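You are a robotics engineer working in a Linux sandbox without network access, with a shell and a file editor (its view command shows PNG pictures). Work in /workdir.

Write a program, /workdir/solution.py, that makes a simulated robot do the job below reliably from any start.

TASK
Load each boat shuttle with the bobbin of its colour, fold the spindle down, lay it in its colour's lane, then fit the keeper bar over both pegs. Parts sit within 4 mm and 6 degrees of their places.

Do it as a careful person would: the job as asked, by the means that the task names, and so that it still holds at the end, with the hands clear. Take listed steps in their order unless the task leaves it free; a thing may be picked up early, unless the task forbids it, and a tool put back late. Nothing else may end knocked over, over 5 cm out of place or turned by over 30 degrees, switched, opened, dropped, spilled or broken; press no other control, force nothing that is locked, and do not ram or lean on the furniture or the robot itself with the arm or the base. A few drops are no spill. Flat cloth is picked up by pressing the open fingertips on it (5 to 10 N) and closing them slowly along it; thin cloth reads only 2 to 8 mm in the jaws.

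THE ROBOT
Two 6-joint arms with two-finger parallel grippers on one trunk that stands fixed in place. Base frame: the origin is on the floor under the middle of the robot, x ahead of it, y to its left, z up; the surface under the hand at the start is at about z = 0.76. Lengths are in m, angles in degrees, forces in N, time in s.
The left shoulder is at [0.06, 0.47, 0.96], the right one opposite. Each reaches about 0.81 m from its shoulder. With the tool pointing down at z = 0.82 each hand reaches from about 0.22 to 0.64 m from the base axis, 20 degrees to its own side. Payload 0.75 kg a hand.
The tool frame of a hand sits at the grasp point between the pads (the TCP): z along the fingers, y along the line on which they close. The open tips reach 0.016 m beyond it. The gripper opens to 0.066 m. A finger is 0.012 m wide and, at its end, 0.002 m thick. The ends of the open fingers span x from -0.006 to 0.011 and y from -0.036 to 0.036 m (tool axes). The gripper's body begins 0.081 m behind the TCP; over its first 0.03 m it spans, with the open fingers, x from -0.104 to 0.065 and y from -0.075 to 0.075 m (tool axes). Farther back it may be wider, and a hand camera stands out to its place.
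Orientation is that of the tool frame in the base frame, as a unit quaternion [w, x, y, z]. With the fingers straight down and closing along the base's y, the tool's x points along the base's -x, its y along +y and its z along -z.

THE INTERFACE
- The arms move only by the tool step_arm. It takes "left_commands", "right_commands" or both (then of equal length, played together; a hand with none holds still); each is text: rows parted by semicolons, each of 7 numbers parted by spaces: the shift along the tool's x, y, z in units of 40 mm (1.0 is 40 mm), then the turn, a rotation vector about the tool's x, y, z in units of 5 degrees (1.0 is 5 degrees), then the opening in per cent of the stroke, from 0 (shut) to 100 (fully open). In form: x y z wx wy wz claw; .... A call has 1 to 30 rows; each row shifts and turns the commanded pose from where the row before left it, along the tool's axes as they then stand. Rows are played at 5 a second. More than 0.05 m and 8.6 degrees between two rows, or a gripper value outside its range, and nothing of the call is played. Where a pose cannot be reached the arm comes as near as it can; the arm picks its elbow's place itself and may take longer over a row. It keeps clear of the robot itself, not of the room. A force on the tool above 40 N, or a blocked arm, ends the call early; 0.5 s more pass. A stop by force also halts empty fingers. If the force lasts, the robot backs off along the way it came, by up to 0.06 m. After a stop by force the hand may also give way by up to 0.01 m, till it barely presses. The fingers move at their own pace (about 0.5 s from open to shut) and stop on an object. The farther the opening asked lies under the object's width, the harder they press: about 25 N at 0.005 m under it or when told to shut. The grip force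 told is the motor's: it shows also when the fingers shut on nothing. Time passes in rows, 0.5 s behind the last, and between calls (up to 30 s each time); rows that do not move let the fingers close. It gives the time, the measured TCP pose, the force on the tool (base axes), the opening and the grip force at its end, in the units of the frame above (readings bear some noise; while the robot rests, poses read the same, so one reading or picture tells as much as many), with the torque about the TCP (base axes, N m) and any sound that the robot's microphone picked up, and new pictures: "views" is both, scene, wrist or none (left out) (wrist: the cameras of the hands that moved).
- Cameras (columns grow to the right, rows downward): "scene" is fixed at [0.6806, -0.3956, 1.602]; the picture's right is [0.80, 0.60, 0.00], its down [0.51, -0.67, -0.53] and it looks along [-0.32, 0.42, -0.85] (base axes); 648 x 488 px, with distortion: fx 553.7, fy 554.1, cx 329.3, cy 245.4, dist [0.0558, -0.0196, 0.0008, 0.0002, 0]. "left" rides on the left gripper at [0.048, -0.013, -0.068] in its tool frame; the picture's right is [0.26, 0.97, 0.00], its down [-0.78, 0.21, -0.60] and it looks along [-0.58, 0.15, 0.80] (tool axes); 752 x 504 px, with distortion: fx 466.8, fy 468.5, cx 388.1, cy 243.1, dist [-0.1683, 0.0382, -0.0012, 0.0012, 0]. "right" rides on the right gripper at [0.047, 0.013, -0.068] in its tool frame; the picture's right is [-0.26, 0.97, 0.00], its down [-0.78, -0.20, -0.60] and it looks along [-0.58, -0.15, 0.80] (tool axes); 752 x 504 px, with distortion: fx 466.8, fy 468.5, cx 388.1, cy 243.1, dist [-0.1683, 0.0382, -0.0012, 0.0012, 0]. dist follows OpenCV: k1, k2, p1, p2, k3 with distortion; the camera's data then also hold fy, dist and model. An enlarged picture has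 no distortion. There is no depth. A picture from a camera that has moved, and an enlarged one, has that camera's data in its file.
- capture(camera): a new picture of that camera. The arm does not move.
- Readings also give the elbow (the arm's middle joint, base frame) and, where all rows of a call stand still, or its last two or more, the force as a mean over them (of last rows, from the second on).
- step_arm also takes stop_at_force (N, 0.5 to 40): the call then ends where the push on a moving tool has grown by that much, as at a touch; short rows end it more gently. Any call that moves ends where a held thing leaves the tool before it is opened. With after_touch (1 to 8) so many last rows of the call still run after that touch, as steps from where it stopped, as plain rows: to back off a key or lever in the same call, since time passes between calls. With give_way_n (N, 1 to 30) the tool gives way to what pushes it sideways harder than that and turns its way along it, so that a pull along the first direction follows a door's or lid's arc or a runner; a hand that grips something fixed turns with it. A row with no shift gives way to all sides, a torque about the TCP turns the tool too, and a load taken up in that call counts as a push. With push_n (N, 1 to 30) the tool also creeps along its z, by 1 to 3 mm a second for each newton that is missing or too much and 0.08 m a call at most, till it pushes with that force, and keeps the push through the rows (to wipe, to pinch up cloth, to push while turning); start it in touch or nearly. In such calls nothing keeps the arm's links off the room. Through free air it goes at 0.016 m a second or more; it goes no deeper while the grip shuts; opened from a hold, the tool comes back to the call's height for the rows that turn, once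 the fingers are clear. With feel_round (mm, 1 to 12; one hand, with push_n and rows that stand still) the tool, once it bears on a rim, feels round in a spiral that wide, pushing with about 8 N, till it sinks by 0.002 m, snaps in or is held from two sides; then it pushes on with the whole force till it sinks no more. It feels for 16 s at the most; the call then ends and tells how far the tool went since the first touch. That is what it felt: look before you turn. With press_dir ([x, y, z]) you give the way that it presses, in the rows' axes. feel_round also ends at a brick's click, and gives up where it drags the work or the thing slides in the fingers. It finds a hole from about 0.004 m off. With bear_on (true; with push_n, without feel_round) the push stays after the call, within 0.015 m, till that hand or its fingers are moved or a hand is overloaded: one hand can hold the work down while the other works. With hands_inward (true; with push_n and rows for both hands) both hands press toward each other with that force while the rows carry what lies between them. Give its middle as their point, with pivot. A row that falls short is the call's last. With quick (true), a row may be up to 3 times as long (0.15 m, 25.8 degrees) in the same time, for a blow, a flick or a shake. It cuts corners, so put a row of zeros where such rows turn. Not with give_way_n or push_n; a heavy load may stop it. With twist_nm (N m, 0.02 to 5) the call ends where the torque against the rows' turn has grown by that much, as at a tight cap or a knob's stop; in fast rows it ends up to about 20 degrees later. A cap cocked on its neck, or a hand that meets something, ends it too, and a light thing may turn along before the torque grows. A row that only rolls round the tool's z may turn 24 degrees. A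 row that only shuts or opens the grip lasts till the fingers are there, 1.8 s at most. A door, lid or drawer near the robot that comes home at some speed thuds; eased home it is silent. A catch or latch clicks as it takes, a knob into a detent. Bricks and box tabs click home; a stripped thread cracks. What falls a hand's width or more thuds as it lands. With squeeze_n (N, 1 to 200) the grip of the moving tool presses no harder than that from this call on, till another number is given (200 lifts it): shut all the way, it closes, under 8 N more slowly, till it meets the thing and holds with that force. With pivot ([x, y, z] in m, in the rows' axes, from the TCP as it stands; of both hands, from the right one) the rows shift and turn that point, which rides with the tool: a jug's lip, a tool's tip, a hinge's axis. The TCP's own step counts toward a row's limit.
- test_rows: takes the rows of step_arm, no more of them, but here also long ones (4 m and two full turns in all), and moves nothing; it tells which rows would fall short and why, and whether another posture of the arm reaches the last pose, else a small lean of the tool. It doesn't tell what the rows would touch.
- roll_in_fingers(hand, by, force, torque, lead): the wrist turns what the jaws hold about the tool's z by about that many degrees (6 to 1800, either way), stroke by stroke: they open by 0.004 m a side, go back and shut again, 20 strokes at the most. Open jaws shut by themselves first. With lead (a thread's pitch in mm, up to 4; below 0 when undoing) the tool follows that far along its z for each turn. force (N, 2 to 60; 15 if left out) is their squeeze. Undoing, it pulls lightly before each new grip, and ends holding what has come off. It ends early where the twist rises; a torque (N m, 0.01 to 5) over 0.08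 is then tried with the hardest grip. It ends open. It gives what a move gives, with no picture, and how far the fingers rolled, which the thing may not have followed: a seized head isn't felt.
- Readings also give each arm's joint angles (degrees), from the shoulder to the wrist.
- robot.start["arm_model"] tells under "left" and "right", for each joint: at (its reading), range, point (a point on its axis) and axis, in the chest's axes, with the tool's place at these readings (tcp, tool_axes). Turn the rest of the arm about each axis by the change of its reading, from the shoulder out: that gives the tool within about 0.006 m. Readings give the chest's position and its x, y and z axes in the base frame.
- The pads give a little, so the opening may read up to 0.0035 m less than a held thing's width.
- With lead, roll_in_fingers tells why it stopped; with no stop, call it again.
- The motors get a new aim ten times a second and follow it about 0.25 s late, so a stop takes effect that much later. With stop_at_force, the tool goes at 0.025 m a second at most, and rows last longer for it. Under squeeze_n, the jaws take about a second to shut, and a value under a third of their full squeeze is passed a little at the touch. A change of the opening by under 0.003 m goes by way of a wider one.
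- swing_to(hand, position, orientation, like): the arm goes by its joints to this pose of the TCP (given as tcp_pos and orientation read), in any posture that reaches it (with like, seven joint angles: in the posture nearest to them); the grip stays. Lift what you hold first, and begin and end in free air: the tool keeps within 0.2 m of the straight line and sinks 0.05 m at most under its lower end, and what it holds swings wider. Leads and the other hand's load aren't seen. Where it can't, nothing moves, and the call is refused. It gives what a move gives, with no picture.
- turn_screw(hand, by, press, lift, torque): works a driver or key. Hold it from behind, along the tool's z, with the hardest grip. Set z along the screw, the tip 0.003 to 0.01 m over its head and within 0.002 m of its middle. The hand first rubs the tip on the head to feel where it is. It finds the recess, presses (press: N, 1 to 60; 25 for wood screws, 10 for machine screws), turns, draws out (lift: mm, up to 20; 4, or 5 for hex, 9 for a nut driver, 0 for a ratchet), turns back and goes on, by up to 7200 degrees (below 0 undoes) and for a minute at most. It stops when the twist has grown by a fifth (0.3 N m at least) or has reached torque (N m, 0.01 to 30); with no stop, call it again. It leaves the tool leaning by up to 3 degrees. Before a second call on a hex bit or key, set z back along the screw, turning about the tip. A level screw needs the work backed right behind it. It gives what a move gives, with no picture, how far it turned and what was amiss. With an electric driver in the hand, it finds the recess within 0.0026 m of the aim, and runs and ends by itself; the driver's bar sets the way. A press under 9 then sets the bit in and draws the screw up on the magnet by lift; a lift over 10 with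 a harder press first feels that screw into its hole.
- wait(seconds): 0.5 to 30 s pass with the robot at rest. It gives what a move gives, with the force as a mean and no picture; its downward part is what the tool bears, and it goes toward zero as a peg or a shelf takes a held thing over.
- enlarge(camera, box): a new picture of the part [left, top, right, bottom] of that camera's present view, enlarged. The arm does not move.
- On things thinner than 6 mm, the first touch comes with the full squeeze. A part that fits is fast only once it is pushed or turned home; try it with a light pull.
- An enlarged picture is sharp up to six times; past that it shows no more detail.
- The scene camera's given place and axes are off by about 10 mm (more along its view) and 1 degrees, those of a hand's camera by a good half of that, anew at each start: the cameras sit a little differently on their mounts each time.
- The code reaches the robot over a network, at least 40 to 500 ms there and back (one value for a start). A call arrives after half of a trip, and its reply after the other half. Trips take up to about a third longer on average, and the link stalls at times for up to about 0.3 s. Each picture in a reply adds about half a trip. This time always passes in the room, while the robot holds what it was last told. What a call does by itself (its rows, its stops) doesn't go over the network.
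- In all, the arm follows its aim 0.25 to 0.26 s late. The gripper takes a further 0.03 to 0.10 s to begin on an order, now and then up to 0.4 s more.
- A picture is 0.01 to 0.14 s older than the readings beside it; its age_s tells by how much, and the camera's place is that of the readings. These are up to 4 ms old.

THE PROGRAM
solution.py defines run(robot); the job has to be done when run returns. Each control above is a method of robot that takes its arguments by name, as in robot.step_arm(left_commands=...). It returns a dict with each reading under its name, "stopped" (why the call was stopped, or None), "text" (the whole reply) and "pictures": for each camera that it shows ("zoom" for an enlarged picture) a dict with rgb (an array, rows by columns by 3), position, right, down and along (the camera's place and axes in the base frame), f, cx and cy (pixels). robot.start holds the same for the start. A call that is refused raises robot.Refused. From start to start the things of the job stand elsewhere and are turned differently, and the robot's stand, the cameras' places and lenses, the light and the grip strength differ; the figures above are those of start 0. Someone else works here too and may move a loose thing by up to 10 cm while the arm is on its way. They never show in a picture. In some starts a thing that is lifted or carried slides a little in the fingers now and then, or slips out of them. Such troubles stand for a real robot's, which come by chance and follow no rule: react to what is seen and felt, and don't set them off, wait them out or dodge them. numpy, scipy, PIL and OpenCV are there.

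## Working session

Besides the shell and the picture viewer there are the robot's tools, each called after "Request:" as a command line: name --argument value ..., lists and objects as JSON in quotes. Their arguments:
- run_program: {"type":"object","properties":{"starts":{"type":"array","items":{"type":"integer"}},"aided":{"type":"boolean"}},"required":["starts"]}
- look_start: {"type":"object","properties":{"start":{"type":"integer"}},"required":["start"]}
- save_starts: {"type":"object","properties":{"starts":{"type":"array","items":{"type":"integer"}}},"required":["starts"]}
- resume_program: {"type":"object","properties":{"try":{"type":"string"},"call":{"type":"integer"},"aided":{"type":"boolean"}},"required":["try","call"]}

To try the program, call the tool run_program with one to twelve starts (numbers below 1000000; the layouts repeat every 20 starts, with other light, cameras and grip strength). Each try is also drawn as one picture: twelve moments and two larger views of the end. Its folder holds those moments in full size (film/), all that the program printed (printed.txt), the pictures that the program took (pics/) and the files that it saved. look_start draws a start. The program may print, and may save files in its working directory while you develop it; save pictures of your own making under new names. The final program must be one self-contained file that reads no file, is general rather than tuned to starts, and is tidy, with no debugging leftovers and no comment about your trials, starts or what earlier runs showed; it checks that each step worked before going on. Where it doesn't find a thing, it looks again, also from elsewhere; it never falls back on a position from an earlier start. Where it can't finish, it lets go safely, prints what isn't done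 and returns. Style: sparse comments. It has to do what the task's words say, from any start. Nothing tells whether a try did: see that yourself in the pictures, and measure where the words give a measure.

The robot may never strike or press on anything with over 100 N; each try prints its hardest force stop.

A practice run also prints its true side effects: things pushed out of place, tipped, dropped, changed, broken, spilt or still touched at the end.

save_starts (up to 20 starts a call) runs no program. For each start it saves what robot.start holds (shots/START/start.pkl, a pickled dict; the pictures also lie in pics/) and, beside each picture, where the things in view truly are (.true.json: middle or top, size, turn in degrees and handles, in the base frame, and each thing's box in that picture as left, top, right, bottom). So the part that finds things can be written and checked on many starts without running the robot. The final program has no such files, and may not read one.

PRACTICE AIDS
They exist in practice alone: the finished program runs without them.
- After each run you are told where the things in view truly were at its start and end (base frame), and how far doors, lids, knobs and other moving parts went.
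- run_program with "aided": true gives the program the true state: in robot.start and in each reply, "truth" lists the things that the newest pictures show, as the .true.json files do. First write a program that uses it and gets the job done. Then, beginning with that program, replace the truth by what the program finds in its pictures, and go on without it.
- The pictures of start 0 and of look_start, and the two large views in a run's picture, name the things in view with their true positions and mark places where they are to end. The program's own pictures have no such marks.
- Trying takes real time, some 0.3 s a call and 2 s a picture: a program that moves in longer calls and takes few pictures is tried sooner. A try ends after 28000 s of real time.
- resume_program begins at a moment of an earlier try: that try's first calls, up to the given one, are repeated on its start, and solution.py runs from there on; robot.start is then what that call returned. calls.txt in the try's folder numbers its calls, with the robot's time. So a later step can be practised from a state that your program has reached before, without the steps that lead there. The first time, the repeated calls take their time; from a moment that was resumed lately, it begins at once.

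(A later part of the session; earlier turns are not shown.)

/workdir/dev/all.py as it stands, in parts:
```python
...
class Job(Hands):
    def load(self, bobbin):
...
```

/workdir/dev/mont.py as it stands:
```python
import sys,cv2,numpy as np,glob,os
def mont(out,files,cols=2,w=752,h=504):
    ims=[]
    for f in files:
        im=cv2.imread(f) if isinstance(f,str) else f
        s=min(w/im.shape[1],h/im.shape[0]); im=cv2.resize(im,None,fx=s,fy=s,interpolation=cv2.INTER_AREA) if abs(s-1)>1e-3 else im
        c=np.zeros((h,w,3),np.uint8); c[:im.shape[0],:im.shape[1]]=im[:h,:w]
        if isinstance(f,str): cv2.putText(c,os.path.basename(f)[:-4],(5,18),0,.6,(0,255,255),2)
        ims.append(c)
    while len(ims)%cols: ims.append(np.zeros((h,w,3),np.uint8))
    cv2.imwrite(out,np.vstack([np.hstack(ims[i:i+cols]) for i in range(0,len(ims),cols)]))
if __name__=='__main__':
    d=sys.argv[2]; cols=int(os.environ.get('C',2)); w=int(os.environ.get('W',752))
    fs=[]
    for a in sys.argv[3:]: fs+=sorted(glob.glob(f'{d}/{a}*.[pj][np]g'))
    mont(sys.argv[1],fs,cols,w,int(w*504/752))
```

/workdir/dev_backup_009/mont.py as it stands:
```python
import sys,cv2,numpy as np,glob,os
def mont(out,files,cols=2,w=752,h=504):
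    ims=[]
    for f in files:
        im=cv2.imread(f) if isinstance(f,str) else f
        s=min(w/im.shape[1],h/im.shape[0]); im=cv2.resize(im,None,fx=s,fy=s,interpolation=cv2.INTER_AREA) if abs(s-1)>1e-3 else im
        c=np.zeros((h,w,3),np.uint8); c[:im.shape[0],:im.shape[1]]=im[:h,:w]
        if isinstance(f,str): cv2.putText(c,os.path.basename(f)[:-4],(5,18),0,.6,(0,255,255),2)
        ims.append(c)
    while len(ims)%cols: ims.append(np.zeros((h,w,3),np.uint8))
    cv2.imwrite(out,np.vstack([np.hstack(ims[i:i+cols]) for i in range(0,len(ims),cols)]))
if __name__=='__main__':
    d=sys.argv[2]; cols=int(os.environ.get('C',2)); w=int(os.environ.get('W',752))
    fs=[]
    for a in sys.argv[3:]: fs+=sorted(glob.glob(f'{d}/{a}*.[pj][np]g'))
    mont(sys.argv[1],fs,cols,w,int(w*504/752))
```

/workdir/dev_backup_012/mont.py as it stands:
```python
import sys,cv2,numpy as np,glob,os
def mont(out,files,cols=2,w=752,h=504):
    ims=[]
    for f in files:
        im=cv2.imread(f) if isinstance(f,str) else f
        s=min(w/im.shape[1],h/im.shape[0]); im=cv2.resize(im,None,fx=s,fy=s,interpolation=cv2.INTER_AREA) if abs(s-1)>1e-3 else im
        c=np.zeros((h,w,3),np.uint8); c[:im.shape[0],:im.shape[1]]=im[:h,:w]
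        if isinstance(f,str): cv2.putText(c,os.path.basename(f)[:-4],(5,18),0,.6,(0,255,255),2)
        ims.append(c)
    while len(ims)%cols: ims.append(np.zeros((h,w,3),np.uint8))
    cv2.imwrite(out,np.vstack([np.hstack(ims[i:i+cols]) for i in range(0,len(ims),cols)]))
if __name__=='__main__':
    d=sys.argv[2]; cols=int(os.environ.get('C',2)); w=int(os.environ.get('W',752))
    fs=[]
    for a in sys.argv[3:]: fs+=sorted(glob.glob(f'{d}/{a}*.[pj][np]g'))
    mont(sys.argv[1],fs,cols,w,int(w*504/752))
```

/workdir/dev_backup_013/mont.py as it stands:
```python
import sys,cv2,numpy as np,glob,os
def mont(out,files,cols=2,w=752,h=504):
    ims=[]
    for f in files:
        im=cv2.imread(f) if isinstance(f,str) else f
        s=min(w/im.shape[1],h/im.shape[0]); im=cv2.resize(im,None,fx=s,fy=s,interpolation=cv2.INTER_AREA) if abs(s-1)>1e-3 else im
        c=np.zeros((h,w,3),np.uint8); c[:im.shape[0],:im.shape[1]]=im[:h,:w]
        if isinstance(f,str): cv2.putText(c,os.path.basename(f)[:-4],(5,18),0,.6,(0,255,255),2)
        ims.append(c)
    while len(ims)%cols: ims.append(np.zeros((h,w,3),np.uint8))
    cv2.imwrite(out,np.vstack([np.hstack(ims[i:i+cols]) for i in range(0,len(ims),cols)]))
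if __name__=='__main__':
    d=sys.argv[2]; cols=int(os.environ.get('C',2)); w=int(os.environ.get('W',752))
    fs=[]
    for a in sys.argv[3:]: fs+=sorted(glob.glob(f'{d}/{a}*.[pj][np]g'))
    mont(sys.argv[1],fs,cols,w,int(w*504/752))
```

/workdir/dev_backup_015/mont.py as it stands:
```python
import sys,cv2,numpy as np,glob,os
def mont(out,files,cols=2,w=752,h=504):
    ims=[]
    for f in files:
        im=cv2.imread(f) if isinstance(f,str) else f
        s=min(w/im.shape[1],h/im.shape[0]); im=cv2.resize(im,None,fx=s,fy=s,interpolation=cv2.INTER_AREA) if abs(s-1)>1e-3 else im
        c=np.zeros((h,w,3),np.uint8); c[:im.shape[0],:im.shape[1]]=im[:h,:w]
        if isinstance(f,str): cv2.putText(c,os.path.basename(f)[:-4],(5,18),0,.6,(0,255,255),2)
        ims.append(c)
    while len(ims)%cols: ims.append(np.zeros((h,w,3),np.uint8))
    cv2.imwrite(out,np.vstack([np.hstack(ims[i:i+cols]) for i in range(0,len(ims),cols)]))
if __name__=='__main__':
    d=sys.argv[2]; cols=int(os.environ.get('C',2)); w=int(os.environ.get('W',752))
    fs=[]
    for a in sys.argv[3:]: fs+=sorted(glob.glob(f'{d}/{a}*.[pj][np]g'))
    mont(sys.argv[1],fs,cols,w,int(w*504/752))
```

Request:
run_program --starts '[52,55,57,59,60,61,62,63,64,65]' --aided true

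```text
start 52: the program ran to its end; ended at 571 s after 326 calls; force stops 0; side effects: none; picture: runs/017_start52/film.png
truly, at the start (base frame, m): shuttle rack middle [0.353, 0.126, 0.789], turned -89.0 degrees; purple boat shuttle middle [0.35, 0.344, 0.773], turned 176.0 degrees; purple weft bobbin middle [0.384, -0.05, 0.814], turned -82.0 degrees; yellow boat shuttle middle [0.353, 0.419, 0.773], turned -178.0 degrees; yellow weft bobbin middle [0.265, -0.066, 0.814], turned -82.0 degrees; teal boat shuttle middle [0.351, 0.276, 0.773], turned 178.0 degrees; teal weft bobbin middle [0.325, -0.058, 0.814], turned -82.0 degrees; keeper bar middle [0.388, -0.221, 0.767], turned 118.0 degrees; teal shuttle spindle middle [0.403, 0.274, 0.805], turned to 90.0 degrees (shut 0.0, open 90.0); purple shuttle spindle middle [0.401, 0.34, 0.805], turned to 90.0 degrees (shut 0.0, open 90.0); peg board middle [0.325, -0.058, 0.778], turned -82.0 degrees; yarn scale tare button middle [0.544, 0.205, 0.781], slid to -0.0 (shut 0.0, open 0.002); yellow shuttle spindle middle [0.405, 0.421, 0.805], turned to 90.0 degrees (shut 0.0, open 90.0); yarn scale middle [0.63, 0.26, 0.771], turned -90.0 degrees
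truly, at the end (base frame, m): shuttle rack middle [0.353, 0.125, 0.789], turned -89.0 degrees; purple boat shuttle middle [0.352, 0.18, 0.783], turned -179.0 degrees; purple weft bobbin middle [0.35, 0.18, 0.785], turned 91.0 degrees; yellow boat shuttle middle [0.352, 0.125, 0.783], turned -179.0 degrees; yellow weft bobbin middle [0.35, 0.124, 0.785], turned 91.0 degrees; teal boat shuttle middle [0.354, 0.069, 0.783], turned -178.0 degrees; teal weft bobbin middle [0.352, 0.069, 0.785], turned -90.0 degrees; keeper bar middle [0.354, 0.125, 0.806], turned -89.0 degrees; taut yarn hank middle [0.576, -0.55, 0.813], turned -90.0 degrees; purple shuttle spindle middle [0.375, 0.181, 0.786], turned to -0.0 degrees (shut 0.0, open 90.0); yellow shuttle spindle middle [0.375, 0.125, 0.786], turned to -0.0 degrees (shut 0.0, open 90.0)
truly, parts that move: teal shuttle spindle turns from 0 (shut) to 90 (open) degrees: 90 at the start, -0 to 90 on the way, -0 at the end; purple shuttle spindle turns from 0 (shut) to 90 (open) degrees: 90 at the start, -0 to 90 on the way, -0 at the end; yarn scale tare button slides from 0 (shut) to 2 (open) mm: -0 at the start, -0 to -0 on the way, -0 at the end; yellow shuttle spindle turns from 0 (shut) to 90 (open) degrees: 90 at the start, -0 to 90 on the way, -0 at the end
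Setback: the purple bobbin slipped out of the fingers
All three shuttles are loaded and laid, and the bar is fitted.

start 55: the program ran to its end; ended at 579 s after 290 calls; force stops 0; side effects: none; picture: runs/017_start55/film.png
truly, at the start (base frame, m): shuttle rack middle [0.36, 0.077, 0.789], turned -88.0 degrees; purple boat shuttle middle [0.323, 0.3, 0.773], turned -174.0 degrees; purple weft bobbin middle [0.436, -0.082, 0.814], turned -82.0 degrees; yellow boat shuttle middle [0.386, 0.368, 0.773], turned 179.0 degrees; yellow weft bobbin middle [0.318, -0.099, 0.814], turned -82.0 degrees; teal boat shuttle middle [0.358, 0.23, 0.773], turned 180.0 degrees; teal weft bobbin middle [0.377, -0.091, 0.814], turned -82.0 degrees; keeper bar middle [0.377, -0.257, 0.767], turned -53.0 degrees; teal shuttle spindle middle [0.41, 0.23, 0.805], turned to 90.0 degrees (shut 0.0, open 90.0); purple shuttle spindle middle [0.375, 0.305, 0.805], turned to 90.0 degrees (shut 0.0, open 90.0); yarn scale tare button middle [0.544, 0.155, 0.781], slid to -0.0 (shut 0.0, open 0.002); peg board middle [0.377, -0.091, 0.778], turned -82.0 degrees; yellow shuttle spindle middle [0.438, 0.367, 0.805], turned to 90.0 degrees (shut 0.0, open 90.0); yarn scale middle [0.63, 0.21, 0.771], turned -90.0 degrees
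truly, at the end (base frame, m): shuttle rack middle [0.36, 0.077, 0.789], turned -88.0 degrees; purple boat shuttle middle [0.357, 0.132, 0.783], turned -178.0 degrees; purple weft bobbin middle [0.355, 0.132, 0.785], turned -89.0 degrees; yellow boat shuttle middle [0.388, 0.367, 0.773], turned 177.0 degrees; yellow weft bobbin middle [0.441, 0.363, 0.83], turned 150.0 degrees; teal boat shuttle middle [0.361, 0.021, 0.783], turned -178.0 degrees; teal weft bobbin middle [0.359, 0.02, 0.785], turned -90.0 degrees; keeper bar middle [0.377, -0.257, 0.767], turned -53.0 degrees; yellow shuttle spindle middle [0.44, 0.364, 0.805], turned to 90.0 degrees (shut 0.0, open 90.0); taut yarn hank middle [0.576, -0.6, 0.813], turned -90.0 degrees; purple shuttle spindle middle [0.38, 0.132, 0.786], turned to -0.0 degrees (shut 0.0, open 90.0)
truly, parts that move: teal shuttle spindle turns from 0 (shut) to 90 (open) degrees: 90 at the start, -0 to 90 on the way, -0 at the end; purple shuttle spindle turns from 0 (shut) to 90 (open) degrees: 90 at the start, -0 to 90 on the way, -0 at the end; yarn scale tare button slides from 0 (shut) to 2 (open) mm: -0 at the start, -0 to -0 on the way, -0 at the end; yellow shuttle spindle turns from 0 (shut) to 90 (open) degrees: 90 at the start, 89.6 to 90 on the way, 90 at the end
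Setback: the yellow bobbin slipped out of the fingers
Setback: the right hand finds no grasp on the yellow bobbin
Setback: the yellow shuttle is not where it was
Setback: the yellow shuttle is not where it was
Setback: the yellow shuttle is not where it was
Setback: the yellow shuttle is not where it was
Setback: the yellow shuttle is not where it was
Setback: the yellow shuttle is not where it was
Not done: fold the yellow spindle down; fit the keeper bar

start 57: the program ran to its end; ended at 483 s after 238 calls; force stops 0; side effects: none; picture: runs/017_start57/film.png
truly, at the start (base frame, m): shuttle rack middle [0.439, 0.078, 0.789], turned -93.0 degrees; purple boat shuttle middle [0.472, 0.294, 0.773], turned 176.0 degrees; purple weft bobbin middle [0.53, -0.118, 0.814], turned -96.0 degrees; yellow boat shuttle middle [0.569, 0.407, 0.773], turned 14.0 degrees; yellow weft bobbin middle [0.411, -0.105, 0.814], turned -96.0 degrees; teal boat shuttle middle [0.454, 0.228, 0.773], turned -180.0 degrees; teal weft bobbin middle [0.47, -0.112, 0.814], turned -96.0 degrees; keeper bar middle [0.439, -0.197, 0.767], turned 8.0 degrees; peg board middle [0.47, -0.112, 0.778], turned -96.0 degrees; teal shuttle spindle middle [0.506, 0.228, 0.805], turned to 90.0 degrees (shut 0.0, open 90.0); purple shuttle spindle middle [0.524, 0.291, 0.805], turned to 90.0 degrees (shut 0.0, open 90.0)
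truly, at the end (base frame, m): shuttle rack middle [0.439, 0.078, 0.789], turned -93.0 degrees; purple boat shuttle middle [0.441, 0.133, 0.783], turned 177.0 degrees; purple weft bobbin middle [0.438, 0.133, 0.785], turned -92.0 degrees; yellow boat shuttle middle [0.572, 0.407, 0.773], turned 14.0 degrees; yellow weft bobbin middle [0.574, 0.408, 0.775], turned -76.0 degrees; teal boat shuttle middle [0.454, 0.228, 0.773], turned -180.0 degrees; teal weft bobbin middle [0.523, 0.047, 0.787], turned -4.0 degrees; keeper bar middle [0.439, -0.197, 0.767], turned 8.0 degrees; yellow shuttle spindle middle [0.549, 0.401, 0.776], turned to -0.0 degrees (shut 0.0, open 90.0); teal shuttle spindle middle [0.506, 0.228, 0.805], turned to 90.0 degrees (shut 0.0, open 90.0)
truly, parts that move: teal shuttle spindle turns from 0 (shut) to 90 (open) degrees: 90 at the start, 90 to 90 on the way, 90 at the end; purple shuttle spindle turns from 0 (shut) to 90 (open) degrees: 90 at the start, -0 to 90 on the way, -0 at the end; yellow shuttle spindle turns from 0 (shut) to 90 (open) degrees: 90 at the start, -0 to 90 on the way, -0 at the end; yarn scale tare button slides from 0 (shut) to 2 (open) mm: -0 at the start, -0 to -0 on the way, -0 at the end
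Setback: the teal bobbin slipped out of the fingers
Setback: the right hand finds no grasp on the teal bobbin
Setback: something lies in the yellow lane
Setback: something lies in the yellow lane
Setback: the right hand finds no grasp on the teal bobbin
Setback: the right hand finds no grasp on the teal bobbin
Setback: something lies in the yellow lane
Setback: something lies in the yellow lane
Setback: the right hand finds no grasp on the teal bobbin
Setback: the right hand finds no grasp on the teal bobbin
Setback: something lies in the yellow lane
Setback: something lies in the yellow lane
Not done: lay the yellow shuttle in its lane; load the teal shuttle; fit the keeper bar

start 59: the program ran to its end; ended at 488 s after 256 calls; force stops 0; side effects: none; picture: runs/017_start59/film.png
truly, at the start (base frame, m): shuttle rack middle [0.396, 0.064, 0.789], turned -95.0 degrees; purple boat shuttle middle [0.457, 0.287, 0.774], turned 0.0 degrees; purple weft bobbin middle [0.434, -0.126, 0.814], turned -103.0 degrees; yellow boat shuttle middle [0.522, 0.374, 0.773], turned -177.0 degrees; yellow weft bobbin middle [0.317, -0.098, 0.814], turned -103.0 degrees; teal boat shuttle middle [0.408, 0.23, 0.773], turned 180.0 degrees; teal weft bobbin middle [0.376, -0.112, 0.814], turned -103.0 degrees; keeper bar middle [0.409, -0.289, 0.767], turned -38.0 degrees; peg board middle [0.376, -0.112, 0.778], turned -103.0 degrees; teal shuttle spindle middle [0.46, 0.23, 0.805], turned to 90.0 degrees (shut 0.0, open 90.0); purple shuttle spindle middle [0.405, 0.287, 0.806], turned to 90.0 degrees (shut 0.0, open 90.0); yarn scale tare button middle [0.594, 0.155, 0.781], slid to -0.0 (shut 0.0, open 0.002); yellow shuttle spindle middle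 [0.574, 0.377, 0.805], turned to 90.0 degrees (shut 0.0, open 90.0); yarn scale middle [0.68, 0.21, 0.771], turned -90.0 degrees
truly, at the end (base frame, m): shuttle rack middle [0.396, 0.064, 0.789], turned -95.0 degrees; purple boat shuttle middle [0.402, 0.119, 0.783], turned -5.0 degrees; purple weft bobbin middle [0.404, 0.119, 0.785], turned 85.0 degrees; yellow boat shuttle middle [0.522, 0.374, 0.773], turned -177.0 degrees; yellow weft bobbin middle [0.522, 0.033, 0.77], turned -171.0 degrees; teal boat shuttle middle [0.391, 0.008, 0.783], turned 175.0 degrees; teal weft bobbin middle [0.389, 0.008, 0.785], turned -94.0 degrees; keeper bar middle [0.409, -0.289, 0.767], turned -38.0 degrees; yellow shuttle spindle middle [0.574, 0.377, 0.805], turned to 90.0 degrees (shut 0.0, open 90.0); taut yarn hank middle [0.626, -0.6, 0.813], turned -90.0 degrees; purple shuttle spindle middle [0.379, 0.121, 0.786], turned to -0.0 degrees (shut 0.0, open 90.0)
truly, parts that move: teal shuttle spindle turns from 0 (shut) to 90 (open) degrees: 90 at the start, -0 to 90 on the way, -0 at the end; purple shuttle spindle turns from 0 (shut) to 90 (open) degrees: 90 at the start, -0 to 90 on the way, -0 at the end; yarn scale tare button slides from 0 (shut) to 2 (open) mm: -0 at the start, -0 to -0 on the way, -0 at the end; yellow shuttle spindle turns from 0 (shut) to 90 (open) degrees: 90 at the start, 90 to 90 on the way, 90 at the end
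Setback: the yellow bobbin slipped out of the fingers
Setback: the right hand finds no grasp on the yellow bobbin
Setback: the right hand finds no grasp on the yellow bobbin
Setback: the right hand finds no grasp on the yellow bobbin
Setback: the right hand finds no grasp on the yellow bobbin
Setback: the right hand finds no grasp on the yellow bobbin
Not done: load the yellow shuttle; fit the keeper bar

start 60: the program ran to its end; ended at 647 s after 330 calls; force stops 0; side effects: none; picture: runs/017_start60/film.png
truly, at the start (base frame, m): shuttle rack middle [0.405, 0.104, 0.789], turned -89.0 degrees; purple boat shuttle middle [0.414, 0.349, 0.773], turned -175.0 degrees; purple weft bobbin middle [0.468, -0.06, 0.814], turned -90.0 degrees; yellow boat shuttle middle [0.419, 0.411, 0.773], turned 179.0 degrees; yellow weft bobbin middle [0.348, -0.06, 0.814], turned -90.0 degrees; teal boat shuttle middle [0.423, 0.25, 0.773], turned 179.0 degrees; teal weft bobbin middle [0.408, -0.06, 0.814], turned -90.0 degrees; keeper bar middle [0.41, -0.236, 0.767], turned -87.0 degrees; peg board middle [0.408, -0.06, 0.778], turned -90.0 degrees; teal shuttle spindle middle [0.475, 0.25, 0.805], turned to 90.0 degrees (shut 0.0, open 90.0); purple shuttle spindle middle [0.466, 0.353, 0.805], turned to 90.0 degrees (shut 0.0, open 90.0); yarn scale tare button middle [0.594, 0.205, 0.781], slid to -0.0 (shut 0.0, open 0.002); yellow shuttle spindle middle [0.471, 0.41, 0.805], turned to 90.0 degrees (shut 0.0, open 90.0)
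truly, at the end (base frame, m): shuttle rack middle [0.405, 0.104, 0.789], turned -89.0 degrees; purple boat shuttle middle [0.404, 0.159, 0.783], turned -179.0 degrees; purple weft bobbin middle [0.402, 0.159, 0.785], turned -89.0 degrees; yellow boat shuttle middle [0.405, 0.104, 0.783], turned -179.0 degrees; yellow weft bobbin middle [0.403, 0.103, 0.785], turned -89.0 degrees; teal boat shuttle middle [0.407, 0.048, 0.783], turned 1.0 degrees; teal weft bobbin middle [0.409, 0.048, 0.785], turned 91.0 degrees; keeper bar middle [0.406, 0.104, 0.806], turned 91.0 degrees; taut yarn hank middle [0.626, -0.55, 0.813], turned -90.0 degrees; purple shuttle spindle middle [0.427, 0.159, 0.786], turned to -0.0 degrees (shut 0.0, open 90.0)
truly, parts that move: teal shuttle spindle turns from 0 (shut) to 90 (open) degrees: 90 at the start, -0 to 90 on the way, -0 at the end; purple shuttle spindle turns from 0 (shut) to 90 (open) degrees: 90 at the start, -0 to 90 on the way, -0 at the end; yarn scale tare button slides from 0 (shut) to 2 (open) mm: -0 at the start, -0 to -0 on the way, -0 at the end; yellow shuttle spindle turns from 0 (shut) to 90 (open) degrees: 90 at the start, -0 to 90 on the way, -0 at the end
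Setback: the teal bobbin slipped out of the fingers
All three shuttles are loaded and laid, and the bar is fitted.

start 61: the program ran to its end; ended at 725 s after 336 calls; force stops 0; side effects: none; picture: runs/017_start61/film.png
truly, at the start (base frame, m): shuttle rack middle [0.434, 0.131, 0.791], turned 175.0 degrees; purple boat shuttle middle [0.375, 0.341, 0.773], turned -176.0 degrees; purple weft bobbin middle [0.476, -0.106, 0.814], turned -98.0 degrees; yellow boat shuttle middle [0.385, 0.409, 0.773], turned -176.0 degrees; yellow weft bobbin middle [0.357, -0.091, 0.814], turned -98.0 degrees; teal boat shuttle middle [0.408, 0.28, 0.773], turned 180.0 degrees; teal weft bobbin middle [0.416, -0.099, 0.814], turned -98.0 degrees; keeper bar middle [0.389, -0.205, 0.767], turned 20.0 degrees; peg board middle [0.416, -0.099, 0.778], turned -98.0 degrees; teal shuttle spindle middle [0.46, 0.28, 0.805], turned to 90.0 degrees (shut 0.0, open 90.0); purple shuttle spindle middle [0.426, 0.345, 0.805], turned to 90.0 degrees (shut 0.0, open 90.0); yellow shuttle spindle middle [0.437, 0.412, 0.805], turned to 90.0 degrees (shut 0.0, open 90.0); yarn scale tare button middle [0.594, 0.205, 0.781], slid to -0.0 (shut 0.0, open 0.002)
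truly, at the end (base frame, m): shuttle rack middle [0.433, 0.132, 0.791], turned 176.0 degrees; purple boat shuttle middle [0.489, 0.129, 0.785], turned 86.0 degrees; purple weft bobbin middle [0.489, 0.13, 0.787], turned -4.0 degrees; yellow boat shuttle middle [0.433, 0.134, 0.784], turned 85.0 degrees; yellow weft bobbin middle [0.433, 0.136, 0.786], turned 175.0 degrees; teal boat shuttle middle [0.377, 0.136, 0.784], turned 86.0 degrees; teal weft bobbin middle [0.377, 0.138, 0.786], turned -4.0 degrees; keeper bar middle [0.432, 0.132, 0.807], turned 176.0 degrees; taut yarn hank middle [0.626, -0.55, 0.813], turned -90.0 degrees
truly, parts that move: teal shuttle spindle turns from 0 (shut) to 90 (open) degrees: 90 at the start, -0 to 90 on the way, -0 at the end; purple shuttle spindle turns from 0 (shut) to 90 (open) degrees: 90 at the start, -0 to 90 on the way, -0 at the end; yellow shuttle spindle turns from 0 (shut) to 90 (open) degrees: 90 at the start, -0 to 90 on the way, -0 at the end; yarn scale tare button slides from 0 (shut) to 2 (open) mm: -0 at the start, -0 to -0 on the way, -0 at the end
Setback: the teal bobbin slipped out of the fingers
Setback: the left arm finds no clear way
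All three shuttles are loaded and laid, and the bar is fitted.

start 62: the program ran to its end; ended at 588 s after 318 calls; force stops 0; side effects: none; picture: runs/017_start62/film.png
truly, at the start (base frame, m): shuttle rack middle [0.448, 0.117, 0.789], turned -87.0 degrees; purple boat shuttle middle [0.453, 0.339, 0.773], turned 179.0 degrees; purple weft bobbin middle [0.494, -0.078, 0.814], turned -101.0 degrees; yellow boat shuttle middle [0.482, 0.427, 0.773], turned -179.0 degrees; yellow weft bobbin middle [0.376, -0.055, 0.814], turned -101.0 degrees; teal boat shuttle middle [0.429, 0.277, 0.773], turned -180.0 degrees; teal weft bobbin middle [0.435, -0.066, 0.814], turned -101.0 degrees; keeper bar middle [0.46, -0.235, 0.767], turned -50.0 degrees; peg board middle [0.435, -0.066, 0.778], turned -101.0 degrees; teal shuttle spindle middle [0.481, 0.277, 0.805], turned to 90.0 degrees (shut 0.0, open 90.0); purple shuttle spindle middle [0.505, 0.339, 0.805], turned to 90.0 degrees (shut 0.0, open 90.0)
truly, at the end (base frame, m): shuttle rack middle [0.448, 0.117, 0.789], turned -87.0 degrees; purple boat shuttle middle [0.444, 0.172, 0.783], turned -177.0 degrees; purple weft bobbin middle [0.442, 0.172, 0.785], turned -87.0 degrees; yellow boat shuttle middle [0.447, 0.116, 0.783], turned -177.0 degrees; yellow weft bobbin middle [0.445, 0.116, 0.785], turned -87.0 degrees; teal boat shuttle middle [0.451, 0.061, 0.783], turned -177.0 degrees; teal weft bobbin middle [0.449, 0.06, 0.785], turned -87.0 degrees; keeper bar middle [0.449, 0.117, 0.806], turned -87.0 degrees; purple shuttle spindle middle [0.467, 0.174, 0.786], turned to -0.0 degrees (shut 0.0, open 90.0)
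truly, parts that move: teal shuttle spindle turns from 0 (shut) to 90 (open) degrees: 90 at the start, -0 to 90 on the way, -0 at the end; purple shuttle spindle turns from 0 (shut) to 90 (open) degrees: 90 at the start, -0 to 90 on the way, -0 at the end; yellow shuttle spindle turns from 0 (shut) to 90 (open) degrees: 90 at the start, -0 to 90 on the way, -0 at the end; yarn scale tare button slides from 0 (shut) to 2 (open) mm: -0 at the start, -0 to -0 on the way, -0 at the end
Setback: the purple bobbin slipped out of the fingers
All three shuttles are loaded and laid, and the bar is fitted.

start 63: the program ran to its end; ended at 570 s after 318 calls; force stops 0; side effects: none; picture: runs/017_start63/film.png
truly, at the start (base frame, m): shuttle rack middle [0.402, 0.108, 0.789], turned 92.0 degrees; purple boat shuttle middle [0.382, 0.342, 0.773], turned 180.0 degrees; purple weft bobbin middle [0.444, -0.071, 0.814], turned -85.0 degrees; yellow boat shuttle middle [0.382, 0.43, 0.773], turned -178.0 degrees; yellow weft bobbin middle [0.325, -0.081, 0.814], turned -85.0 degrees; teal boat shuttle middle [0.396, 0.268, 0.773], turned 173.0 degrees; teal weft bobbin middle [0.385, -0.076, 0.814], turned -85.0 degrees; keeper bar middle [0.441, -0.238, 0.767], turned 129.0 degrees; teal shuttle spindle middle [0.448, 0.261, 0.805], turned to 90.0 degrees (shut 0.0, open 90.0); peg board middle [0.385, -0.076, 0.778], turned -85.0 degrees; purple shuttle spindle middle [0.434, 0.342, 0.805], turned to 90.0 degrees (shut 0.0, open 90.0); yarn scale tare button middle [0.594, 0.205, 0.781], slid to -0.0 (shut 0.0, open 0.002); yellow shuttle spindle middle [0.434, 0.432, 0.805], turned to 90.0 degrees (shut 0.0, open 90.0); yarn scale middle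 [0.68, 0.26, 0.771], turned -90.0 degrees
truly, at the end (base frame, m): shuttle rack middle [0.402, 0.108, 0.789], turned 92.0 degrees; purple boat shuttle middle [0.404, 0.052, 0.783], turned -178.0 degrees; purple weft bobbin middle [0.402, 0.051, 0.785], turned -88.0 degrees; yellow boat shuttle middle [0.4, 0.108, 0.783], turned -178.0 degrees; yellow weft bobbin middle [0.398, 0.108, 0.785], turned 92.0 degrees; teal boat shuttle middle [0.4, 0.163, 0.783], turned -178.0 degrees; teal weft bobbin middle [0.399, 0.163, 0.785], turned -96.0 degrees; keeper bar middle [0.402, 0.108, 0.806], turned -88.0 degrees; taut yarn hank middle [0.626, -0.55, 0.813], turned -90.0 degrees; teal shuttle spindle middle [0.423, 0.164, 0.786], turned to -0.0 degrees (shut 0.0, open 90.0)
truly, parts that move: teal shuttle spindle turns from 0 (shut) to 90 (open) degrees: 90 at the start, -0 to 90 on the way, -0 at the end; purple shuttle spindle turns from 0 (shut) to 90 (open) degrees: 90 at the start, -0 to 90 on the way, -0 at the end; yarn scale tare button slides from 0 (shut) to 2 (open) mm: -0 at the start, -0 to -0 on the way, -0 at the end; yellow shuttle spindle turns from 0 (shut) to 90 (open) degrees: 90 at the start, -0 to 90 on the way, -0 at the end
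Setback: the bar slipped out of the fingers
All three shuttles are loaded and laid, and the bar is fitted.

start 64: the program ran to its end; ended at 700 s after 361 calls; force stops 0; side effects: none; picture: runs/017_start64/film.png
truly, at the start (base frame, m): shuttle rack middle [0.384, 0.099, 0.789], turned -88.0 degrees; purple boat shuttle middle [0.414, 0.345, 0.773], turned -178.0 degrees; purple weft bobbin middle [0.432, -0.073, 0.814], turned -92.0 degrees; yellow boat shuttle middle [0.404, 0.428, 0.773], turned 176.0 degrees; yellow weft bobbin middle [0.312, -0.07, 0.814], turned -92.0 degrees; teal boat shuttle middle [0.398, 0.277, 0.773], turned 178.0 degrees; teal weft bobbin middle [0.372, -0.072, 0.814], turned -92.0 degrees; keeper bar middle [0.409, -0.21, 0.767], turned -157.0 degrees; peg board middle [0.372, -0.072, 0.778], turned -92.0 degrees; teal shuttle spindle middle [0.45, 0.275, 0.805], turned to 90.0 degrees (shut 0.0, open 90.0); purple shuttle spindle middle [0.466, 0.347, 0.805], turned to 90.0 degrees (shut 0.0, open 90.0); yarn scale tare button middle [0.594, 0.205, 0.781], slid to -0.0 (shut 0.0, open 0.002); yellow shuttle spindle middle [0.456, 0.424, 0.805], turned to 90.0 degrees (shut 0.0, open 90.0); yarn scale middle [0.68, 0.26, 0.771], turned -90.0 degrees
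truly, at the end (base frame, m): shuttle rack middle [0.384, 0.1, 0.789], turned -88.0 degrees; purple boat shuttle middle [0.382, 0.155, 0.783], turned -178.0 degrees; purple weft bobbin middle [0.38, 0.155, 0.785], turned 92.0 degrees; yellow boat shuttle middle [0.383, 0.099, 0.783], turned -178.0 degrees; yellow weft bobbin middle [0.381, 0.098, 0.785], turned -88.0 degrees; teal boat shuttle middle [0.385, 0.043, 0.783], turned -178.0 degrees; teal weft bobbin middle [0.383, 0.043, 0.785], turned -88.0 degrees; keeper bar middle [0.385, 0.099, 0.806], turned 92.0 degrees; taut yarn hank middle [0.626, -0.55, 0.813], turned -90.0 degrees; purple shuttle spindle middle [0.405, 0.155, 0.786], turned to -0.0 degrees (shut 0.0, open 90.0)
truly, parts that move: teal shuttle spindle turns from 0 (shut) to 90 (open) degrees: 90 at the start, -0 to 90 on the way, -0 at the end; purple shuttle spindle turns from 0 (shut) to 90 (open) degrees: 90 at the start, -0 to 90 on the way, -0 at the end; yarn scale tare button slides from 0 (shut) to 2 (open) mm: -0 at the start, -0 to -0 on the way, -0 at the end; yellow shuttle spindle turns from 0 (shut) to 90 (open) degrees: 90 at the start, -0 to 90 on the way, -0 at the end
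Setback: the purple shuttle slipped out of the fingers
Setback: the fingers did not get round the bar
All three shuttles are loaded and laid, and the bar is fitted.

start 65: the program ran to its end; ended at 684 s after 322 calls; force stops 0; side effects: none; picture: runs/017_start65/film.png
truly, at the start (base frame, m): shuttle rack middle [0.358, 0.115, 0.789], turned -90.0 degrees; purple boat shuttle middle [0.343, 0.351, 0.773], turned 177.0 degrees; purple weft bobbin middle [0.422, -0.047, 0.814], turned -74.0 degrees; yellow boat shuttle middle [0.386, 0.427, 0.773], turned 3.0 degrees; yellow weft bobbin middle [0.306, -0.079, 0.814], turned -74.0 degrees; teal boat shuttle middle [0.35, 0.273, 0.773], turned -173.0 degrees; teal weft bobbin middle [0.364, -0.063, 0.814], turned -74.0 degrees; keeper bar middle [0.352, -0.212, 0.767], turned 143.0 degrees; peg board middle [0.364, -0.063, 0.778], turned -74.0 degrees; teal shuttle spindle middle [0.402, 0.28, 0.805], turned to 90.0 degrees (shut 0.0, open 90.0); purple shuttle spindle middle [0.395, 0.348, 0.805], turned to 90.0 degrees (shut 0.0, open 90.0); yarn scale tare button middle [0.544, 0.205, 0.781], slid to -0.0 (shut 0.0, open 0.002); yellow shuttle spindle middle [0.335, 0.424, 0.805], turned to 90.0 degrees (shut 0.0, open 90.0); yarn scale middle [0.63, 0.26, 0.771], turned -90.0 degrees
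truly, at the end (base frame, m): shuttle rack middle [0.358, 0.115, 0.789], turned -90.0 degrees; purple boat shuttle middle [0.359, 0.17, 0.783], turned 0.0 degrees; purple weft bobbin middle [0.367, 0.17, 0.785], turned 90.0 degrees; yellow boat shuttle middle [0.359, 0.116, 0.783], turned 180.0 degrees; yellow weft bobbin middle [0.356, 0.116, 0.785], turned 90.0 degrees; teal boat shuttle middle [0.359, 0.06, 0.783], turned 0.0 degrees; teal weft bobbin middle [0.361, 0.06, 0.785], turned 88.0 degrees; keeper bar middle [0.358, 0.116, 0.806], turned 90.0 degrees; taut yarn hank middle [0.576, -0.55, 0.813], turned -90.0 degrees; purple shuttle spindle middle [0.337, 0.17, 0.786], turned to -0.0 degrees (shut 0.0, open 90.0); yellow shuttle spindle middle [0.381, 0.116, 0.786], turned to -0.0 degrees (shut 0.0, open 90.0)
truly, parts that move: teal shuttle spindle turns from 0 (shut) to 90 (open) degrees: 90 at the start, -0 to 90 on the way, -0 at the end; purple shuttle spindle turns from 0 (shut) to 90 (open) degrees: 90 at the start, -0 to 90 on the way, -0 at the end; yarn scale tare button slides from 0 (shut) to 2 (open) mm: -0 at the start, -0 to -0 on the way, -0 at the end; yellow shuttle spindle turns from 0 (shut) to 90 (open) degrees: 90 at the start, -0 to 90 on the way, -0 at the end
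Setback: the purple shuttle slipped out of the fingers
All three shuttles are loaded and laid, and the bar is fitted.
```

```bash
cd /workdir; grep -n -m1 -B22 -A16 'not where it was' runs/017_start55/log.txt | cut -c1-200; echo; grep -B12 -A3 'no clear way' runs/017_start61/log.txt | cut -c1-200; echo; grep -B12 -A1 'did not get round' runs/017_start64/log.txt | cut -c1-200
```

```text
200-220   440   pic left yebo[40/42 x7 1.0mm 0.5d]
201-220   440   settle 0 [-0.09 -0.98 -0.83]
202-221   442   grip (0,) -> 19.8 29.1 tilt 20 q [ 33.  47.  74. -12.  76. -35.]
203-223   444   pic left yebo[32/34 x2 2.0mm 0.3d]
204-226   458   pic scene yesh[101/122 x0 0.1mm 0.1d] yebo[82/82 x15 2.8mm 0.6d]
205-227   459   pic left yebo[28/29 x13 1.8mm 0.6d] hid:yesh
206-229   461   pic scene yesh[103/122 x0 0.1mm 0.1d] yebo[82/82 x5 1.4mm 0.3d]
207-230   462   pic left yebo[27/29 x10 1.7mm 0.4d] hid:yesh
208-231   464   settle 1 [ 0.24 -0.18 -0.88]
209-232   465 depth 7 [[ 1.27 -1.64  0.23]] [-5.3, 4.2, 1.6]
210-233   466 depth 25 [[ 0.27 -0.21 -0.78]] [-2.4, 2.1, 1.8]
211-234   468 depth 55 [[-0.01 -0.68 -0.7 ]] [0.3, 0.1, 2.4]
212-235   469 depth 84 [[ 2.79 -2.6   0.37]] [-2.9, 2.1, 2.4]
213-236   469   pic scene yesh[68/112 x1NEW 0.2mm 0.7d] yebo[76/77 x1 0.4mm 0.1d]
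214-237   472   grip (29,) -> 28.8 0.1 tilt 70 q [ 41.  43.  93. -54.  95. 144.]
215-239   474   pic scene yesh[73/111 x1 0.2mm 0.1d] yebo[80/82 x5 1.3mm 0.4d]
216-239   474 seat [-0.83  0.51 12.58] -0.25563298074324126
217-239   474 fold yellow spindle
218-240   474   pic scene yesh[71/112 x0 0.1mm 0.1d]
219-241   474   pic scene yesh[75/112 x0 0.1mm 0.1d] yebo[80/82 x0 0.1mm 0.0d]
220-243   484   pic scene yebo[57/57 x1 1.4mm 0.1d] MISS:yesh
221-244   487   pic left yebo[38/52 x2 0.5mm 0.1d] MISS:yesh
222:244   487 SETBACK fold the yellow shuttle is not where it was
223-244   487 recover
224-247   493   pic scene ra[215/238 x9 0.9mm 0.1d] yesh[111/111 x12 0.7mm 0.1d] tesh[110/126 x10 0.5mm 1.6d] push[107/126 x9 0.4mm 1.6d] yebo[78/82 x13 1.0mm 0.2d] tebo[34/42 x16 1.2mm 0.2d] pubo[36/
225-247   493 fold yellow spindle
226-248   493   pic scene yesh[73/112 x0 0.1mm 0.1d]
227-249   493   pic scene yesh[77/112 x0 0.1mm 0.1d] yebo[82/83 x0 0.3mm 0.0d]
228-251   501   pic scene yebo[57/60 x0 0.8mm 0.0d] MISS:yesh
229-252   503   pic left yebo[32/45 x1 0.3mm 0.1d] MISS:yesh
230-252   503 SETBACK fold the yellow shuttle is not where it was
231-252   503 recover
232-255   509   pic scene ra[213/238 x8 0.9mm 0.1d] yesh[111/111 x11 0.6mm 0.1d] tesh[111/126 x8 0.4mm 1.6d] push[107/126 x6 0.3mm 1.6d] yebo[78/82 x12 1.0mm 0.2d] tebo[34/42 x13 1.1mm 0.1d] pubo[36/4
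233-255   509 fold yellow spindle
234-256   509   pic scene yesh[74/112 x1 0.1mm 0.1d]
235-257   509   pic scene yesh[76/112 x0 0.1mm 0.1d] yebo[82/83 x0 0.3mm 0.0d]
236-259   516   pic scene yebo[58/61 x0 0.8mm 0.0d] MISS:yesh
237-260   519   pic left yebo[29/41 x0 0.3mm 0.1d] MISS:yesh
238-260   519 SETBACK fold the yellow shuttle is not where it was

107   213   pic scene tesh[123/123 x0 0.2mm 0.1d] tesp[44/48 x1 0.0mm 0.9d]
109   224   pic left tesh[122/122 x2 0.3mm 0.4d] tesp[46/48 x0 0.0mm 0.1d]
109   224 gauged 0.15409073534575352
110   224   pic scene tesh[123/123 x0 0.2mm 0.1d]
111   224   pic scene tebo[62/64 x15 1.2mm 1.4d]
111   224 pick left teal bobbin teal shuttle
114   238   pic scene tebo[62/64 x2 0.7mm 0.5d]
115   240   pic left tebo[46/49 x25 2.1mm 1.4d]
117   244   pic left tebo[42/45 x6 0.5mm 1.4d]
117   244   settle 0 [ 0.71 -0.24 -0.89]
118   246   grip (0,) -> 19.7 33.1 tilt 35 q [49. 58. 54. 28. 40. 93.]
120   248   pic left tebo[19/23 x4 1.5mm 3.1d]
120   248 SETBACK load the left arm finds no clear way
120   248 recover
124   261   pic scene ra[375/385 x9 0.9mm 0.1d] yesh[126/126 x9 1.1mm 0.1d] tesh[121/122 x7 1.0mm 0.1d] push[118/120 x5 0.9mm 0.1d] yebo[54/87 x0 0.2mm 0.3d] tebo[54/67 x13 2.2mm 1.7d] pubo[86/90 x10 
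124   261 load teal bobbin

275   504   grip (45,) -> 44.9 0.1 tilt 0 q [49. 40. 82.  1. 59. 53.]
277   506   pic left ra[44/50 x3 0.4mm 0.4d] yesh[78/86 x1 0.8mm 0.6d]
278   506   pic scene ra[92/112 x1 0.2mm 0.1d] yesh[75/75 x6 0.6mm 1.8d]
278   506 laid [ 1.02  1.57 -0.43  0.44  0.26  0.08]
278   506 fit_bar bar
279   506   pic scene ra[92/112 x1 0.2mm 0.1d]
280   506   pic scene ba[135/135 x4 0.4mm 0.2d]
280   506 pass_over bar
280   506 pick right bar rack
283   520   pic scene ba[132/133 x2 0.2mm 0.2d]
284   522   pic right ba[71/71 x3 1.6mm 0.2d]
286   525   pic right  MISS:ba
286   525 SETBACK pick the fingers did not get round the bar
286   525 recover
```

```bash
cd /workdir; python3 - <<'E'
import sys; sys.path.insert(0,'dev')
from mont import mont
import cv2
f=['017_start55/ov/240_scene','017_start55/ov/243_scene','017_start55/ov/244_left','017_start64/ov/283_scene','017_start64/ov/284_right','017_start64/ov/286_right']
mont('v/a.png',[cv2.imread(f'runs/{x}.jpg') for x in f],3,660,440)
import pickle,numpy as np
R=pickle.load(open('runs/017_start64/rec.pkl','rb'))
for n in (283,284,285,286): print(n,R[n][0],{k:R[n][2].get(k) for k in ('right_tcp_pos','right_contact_force','right_joint angles')},[(t['centre'],t['yaw']) for t in R[n][2].get('truth') or [] if 'keeper' in t['name']])
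E
```

```text
283 enlarge {'right_tcp_pos': None, 'right_contact_force': None, 'right_joint angles': None} [([0.409, -0.21, 0.767], -157.0)]
284 step_arm {'right_tcp_pos': [0.4157, -0.1981, 0.8302], 'right_contact_force': [-5.7, -5.1, 1.0], 'right_joint angles': [37.4, 32.4, 0.0, 88.2, 0.0, 65.6, 13.7]} [([0.409, -0.21, 0.767], -157.0)]
285 step_arm {'right_tcp_pos': [0.411, -0.2012, 0.7879], 'right_contact_force': [-0.9, -0.2, 21.4], 'right_joint angles': [37.5, 35.9, 0.0, 91.4, -0.1, 58.7, 13.0]} [([0.37, -0.259, 0.767], -158.0)]
286 step_arm {'right_tcp_pos': [0.4112, -0.2011, 0.7879], 'right_contact_force': [-1.4, -1.0, 20.6], 'right_joint angles': [37.5, 35.9, 0.0, 91.4, -0.1, 58.6, 13.0]} [([0.37, -0.259, 0.767], -158.0)]
```

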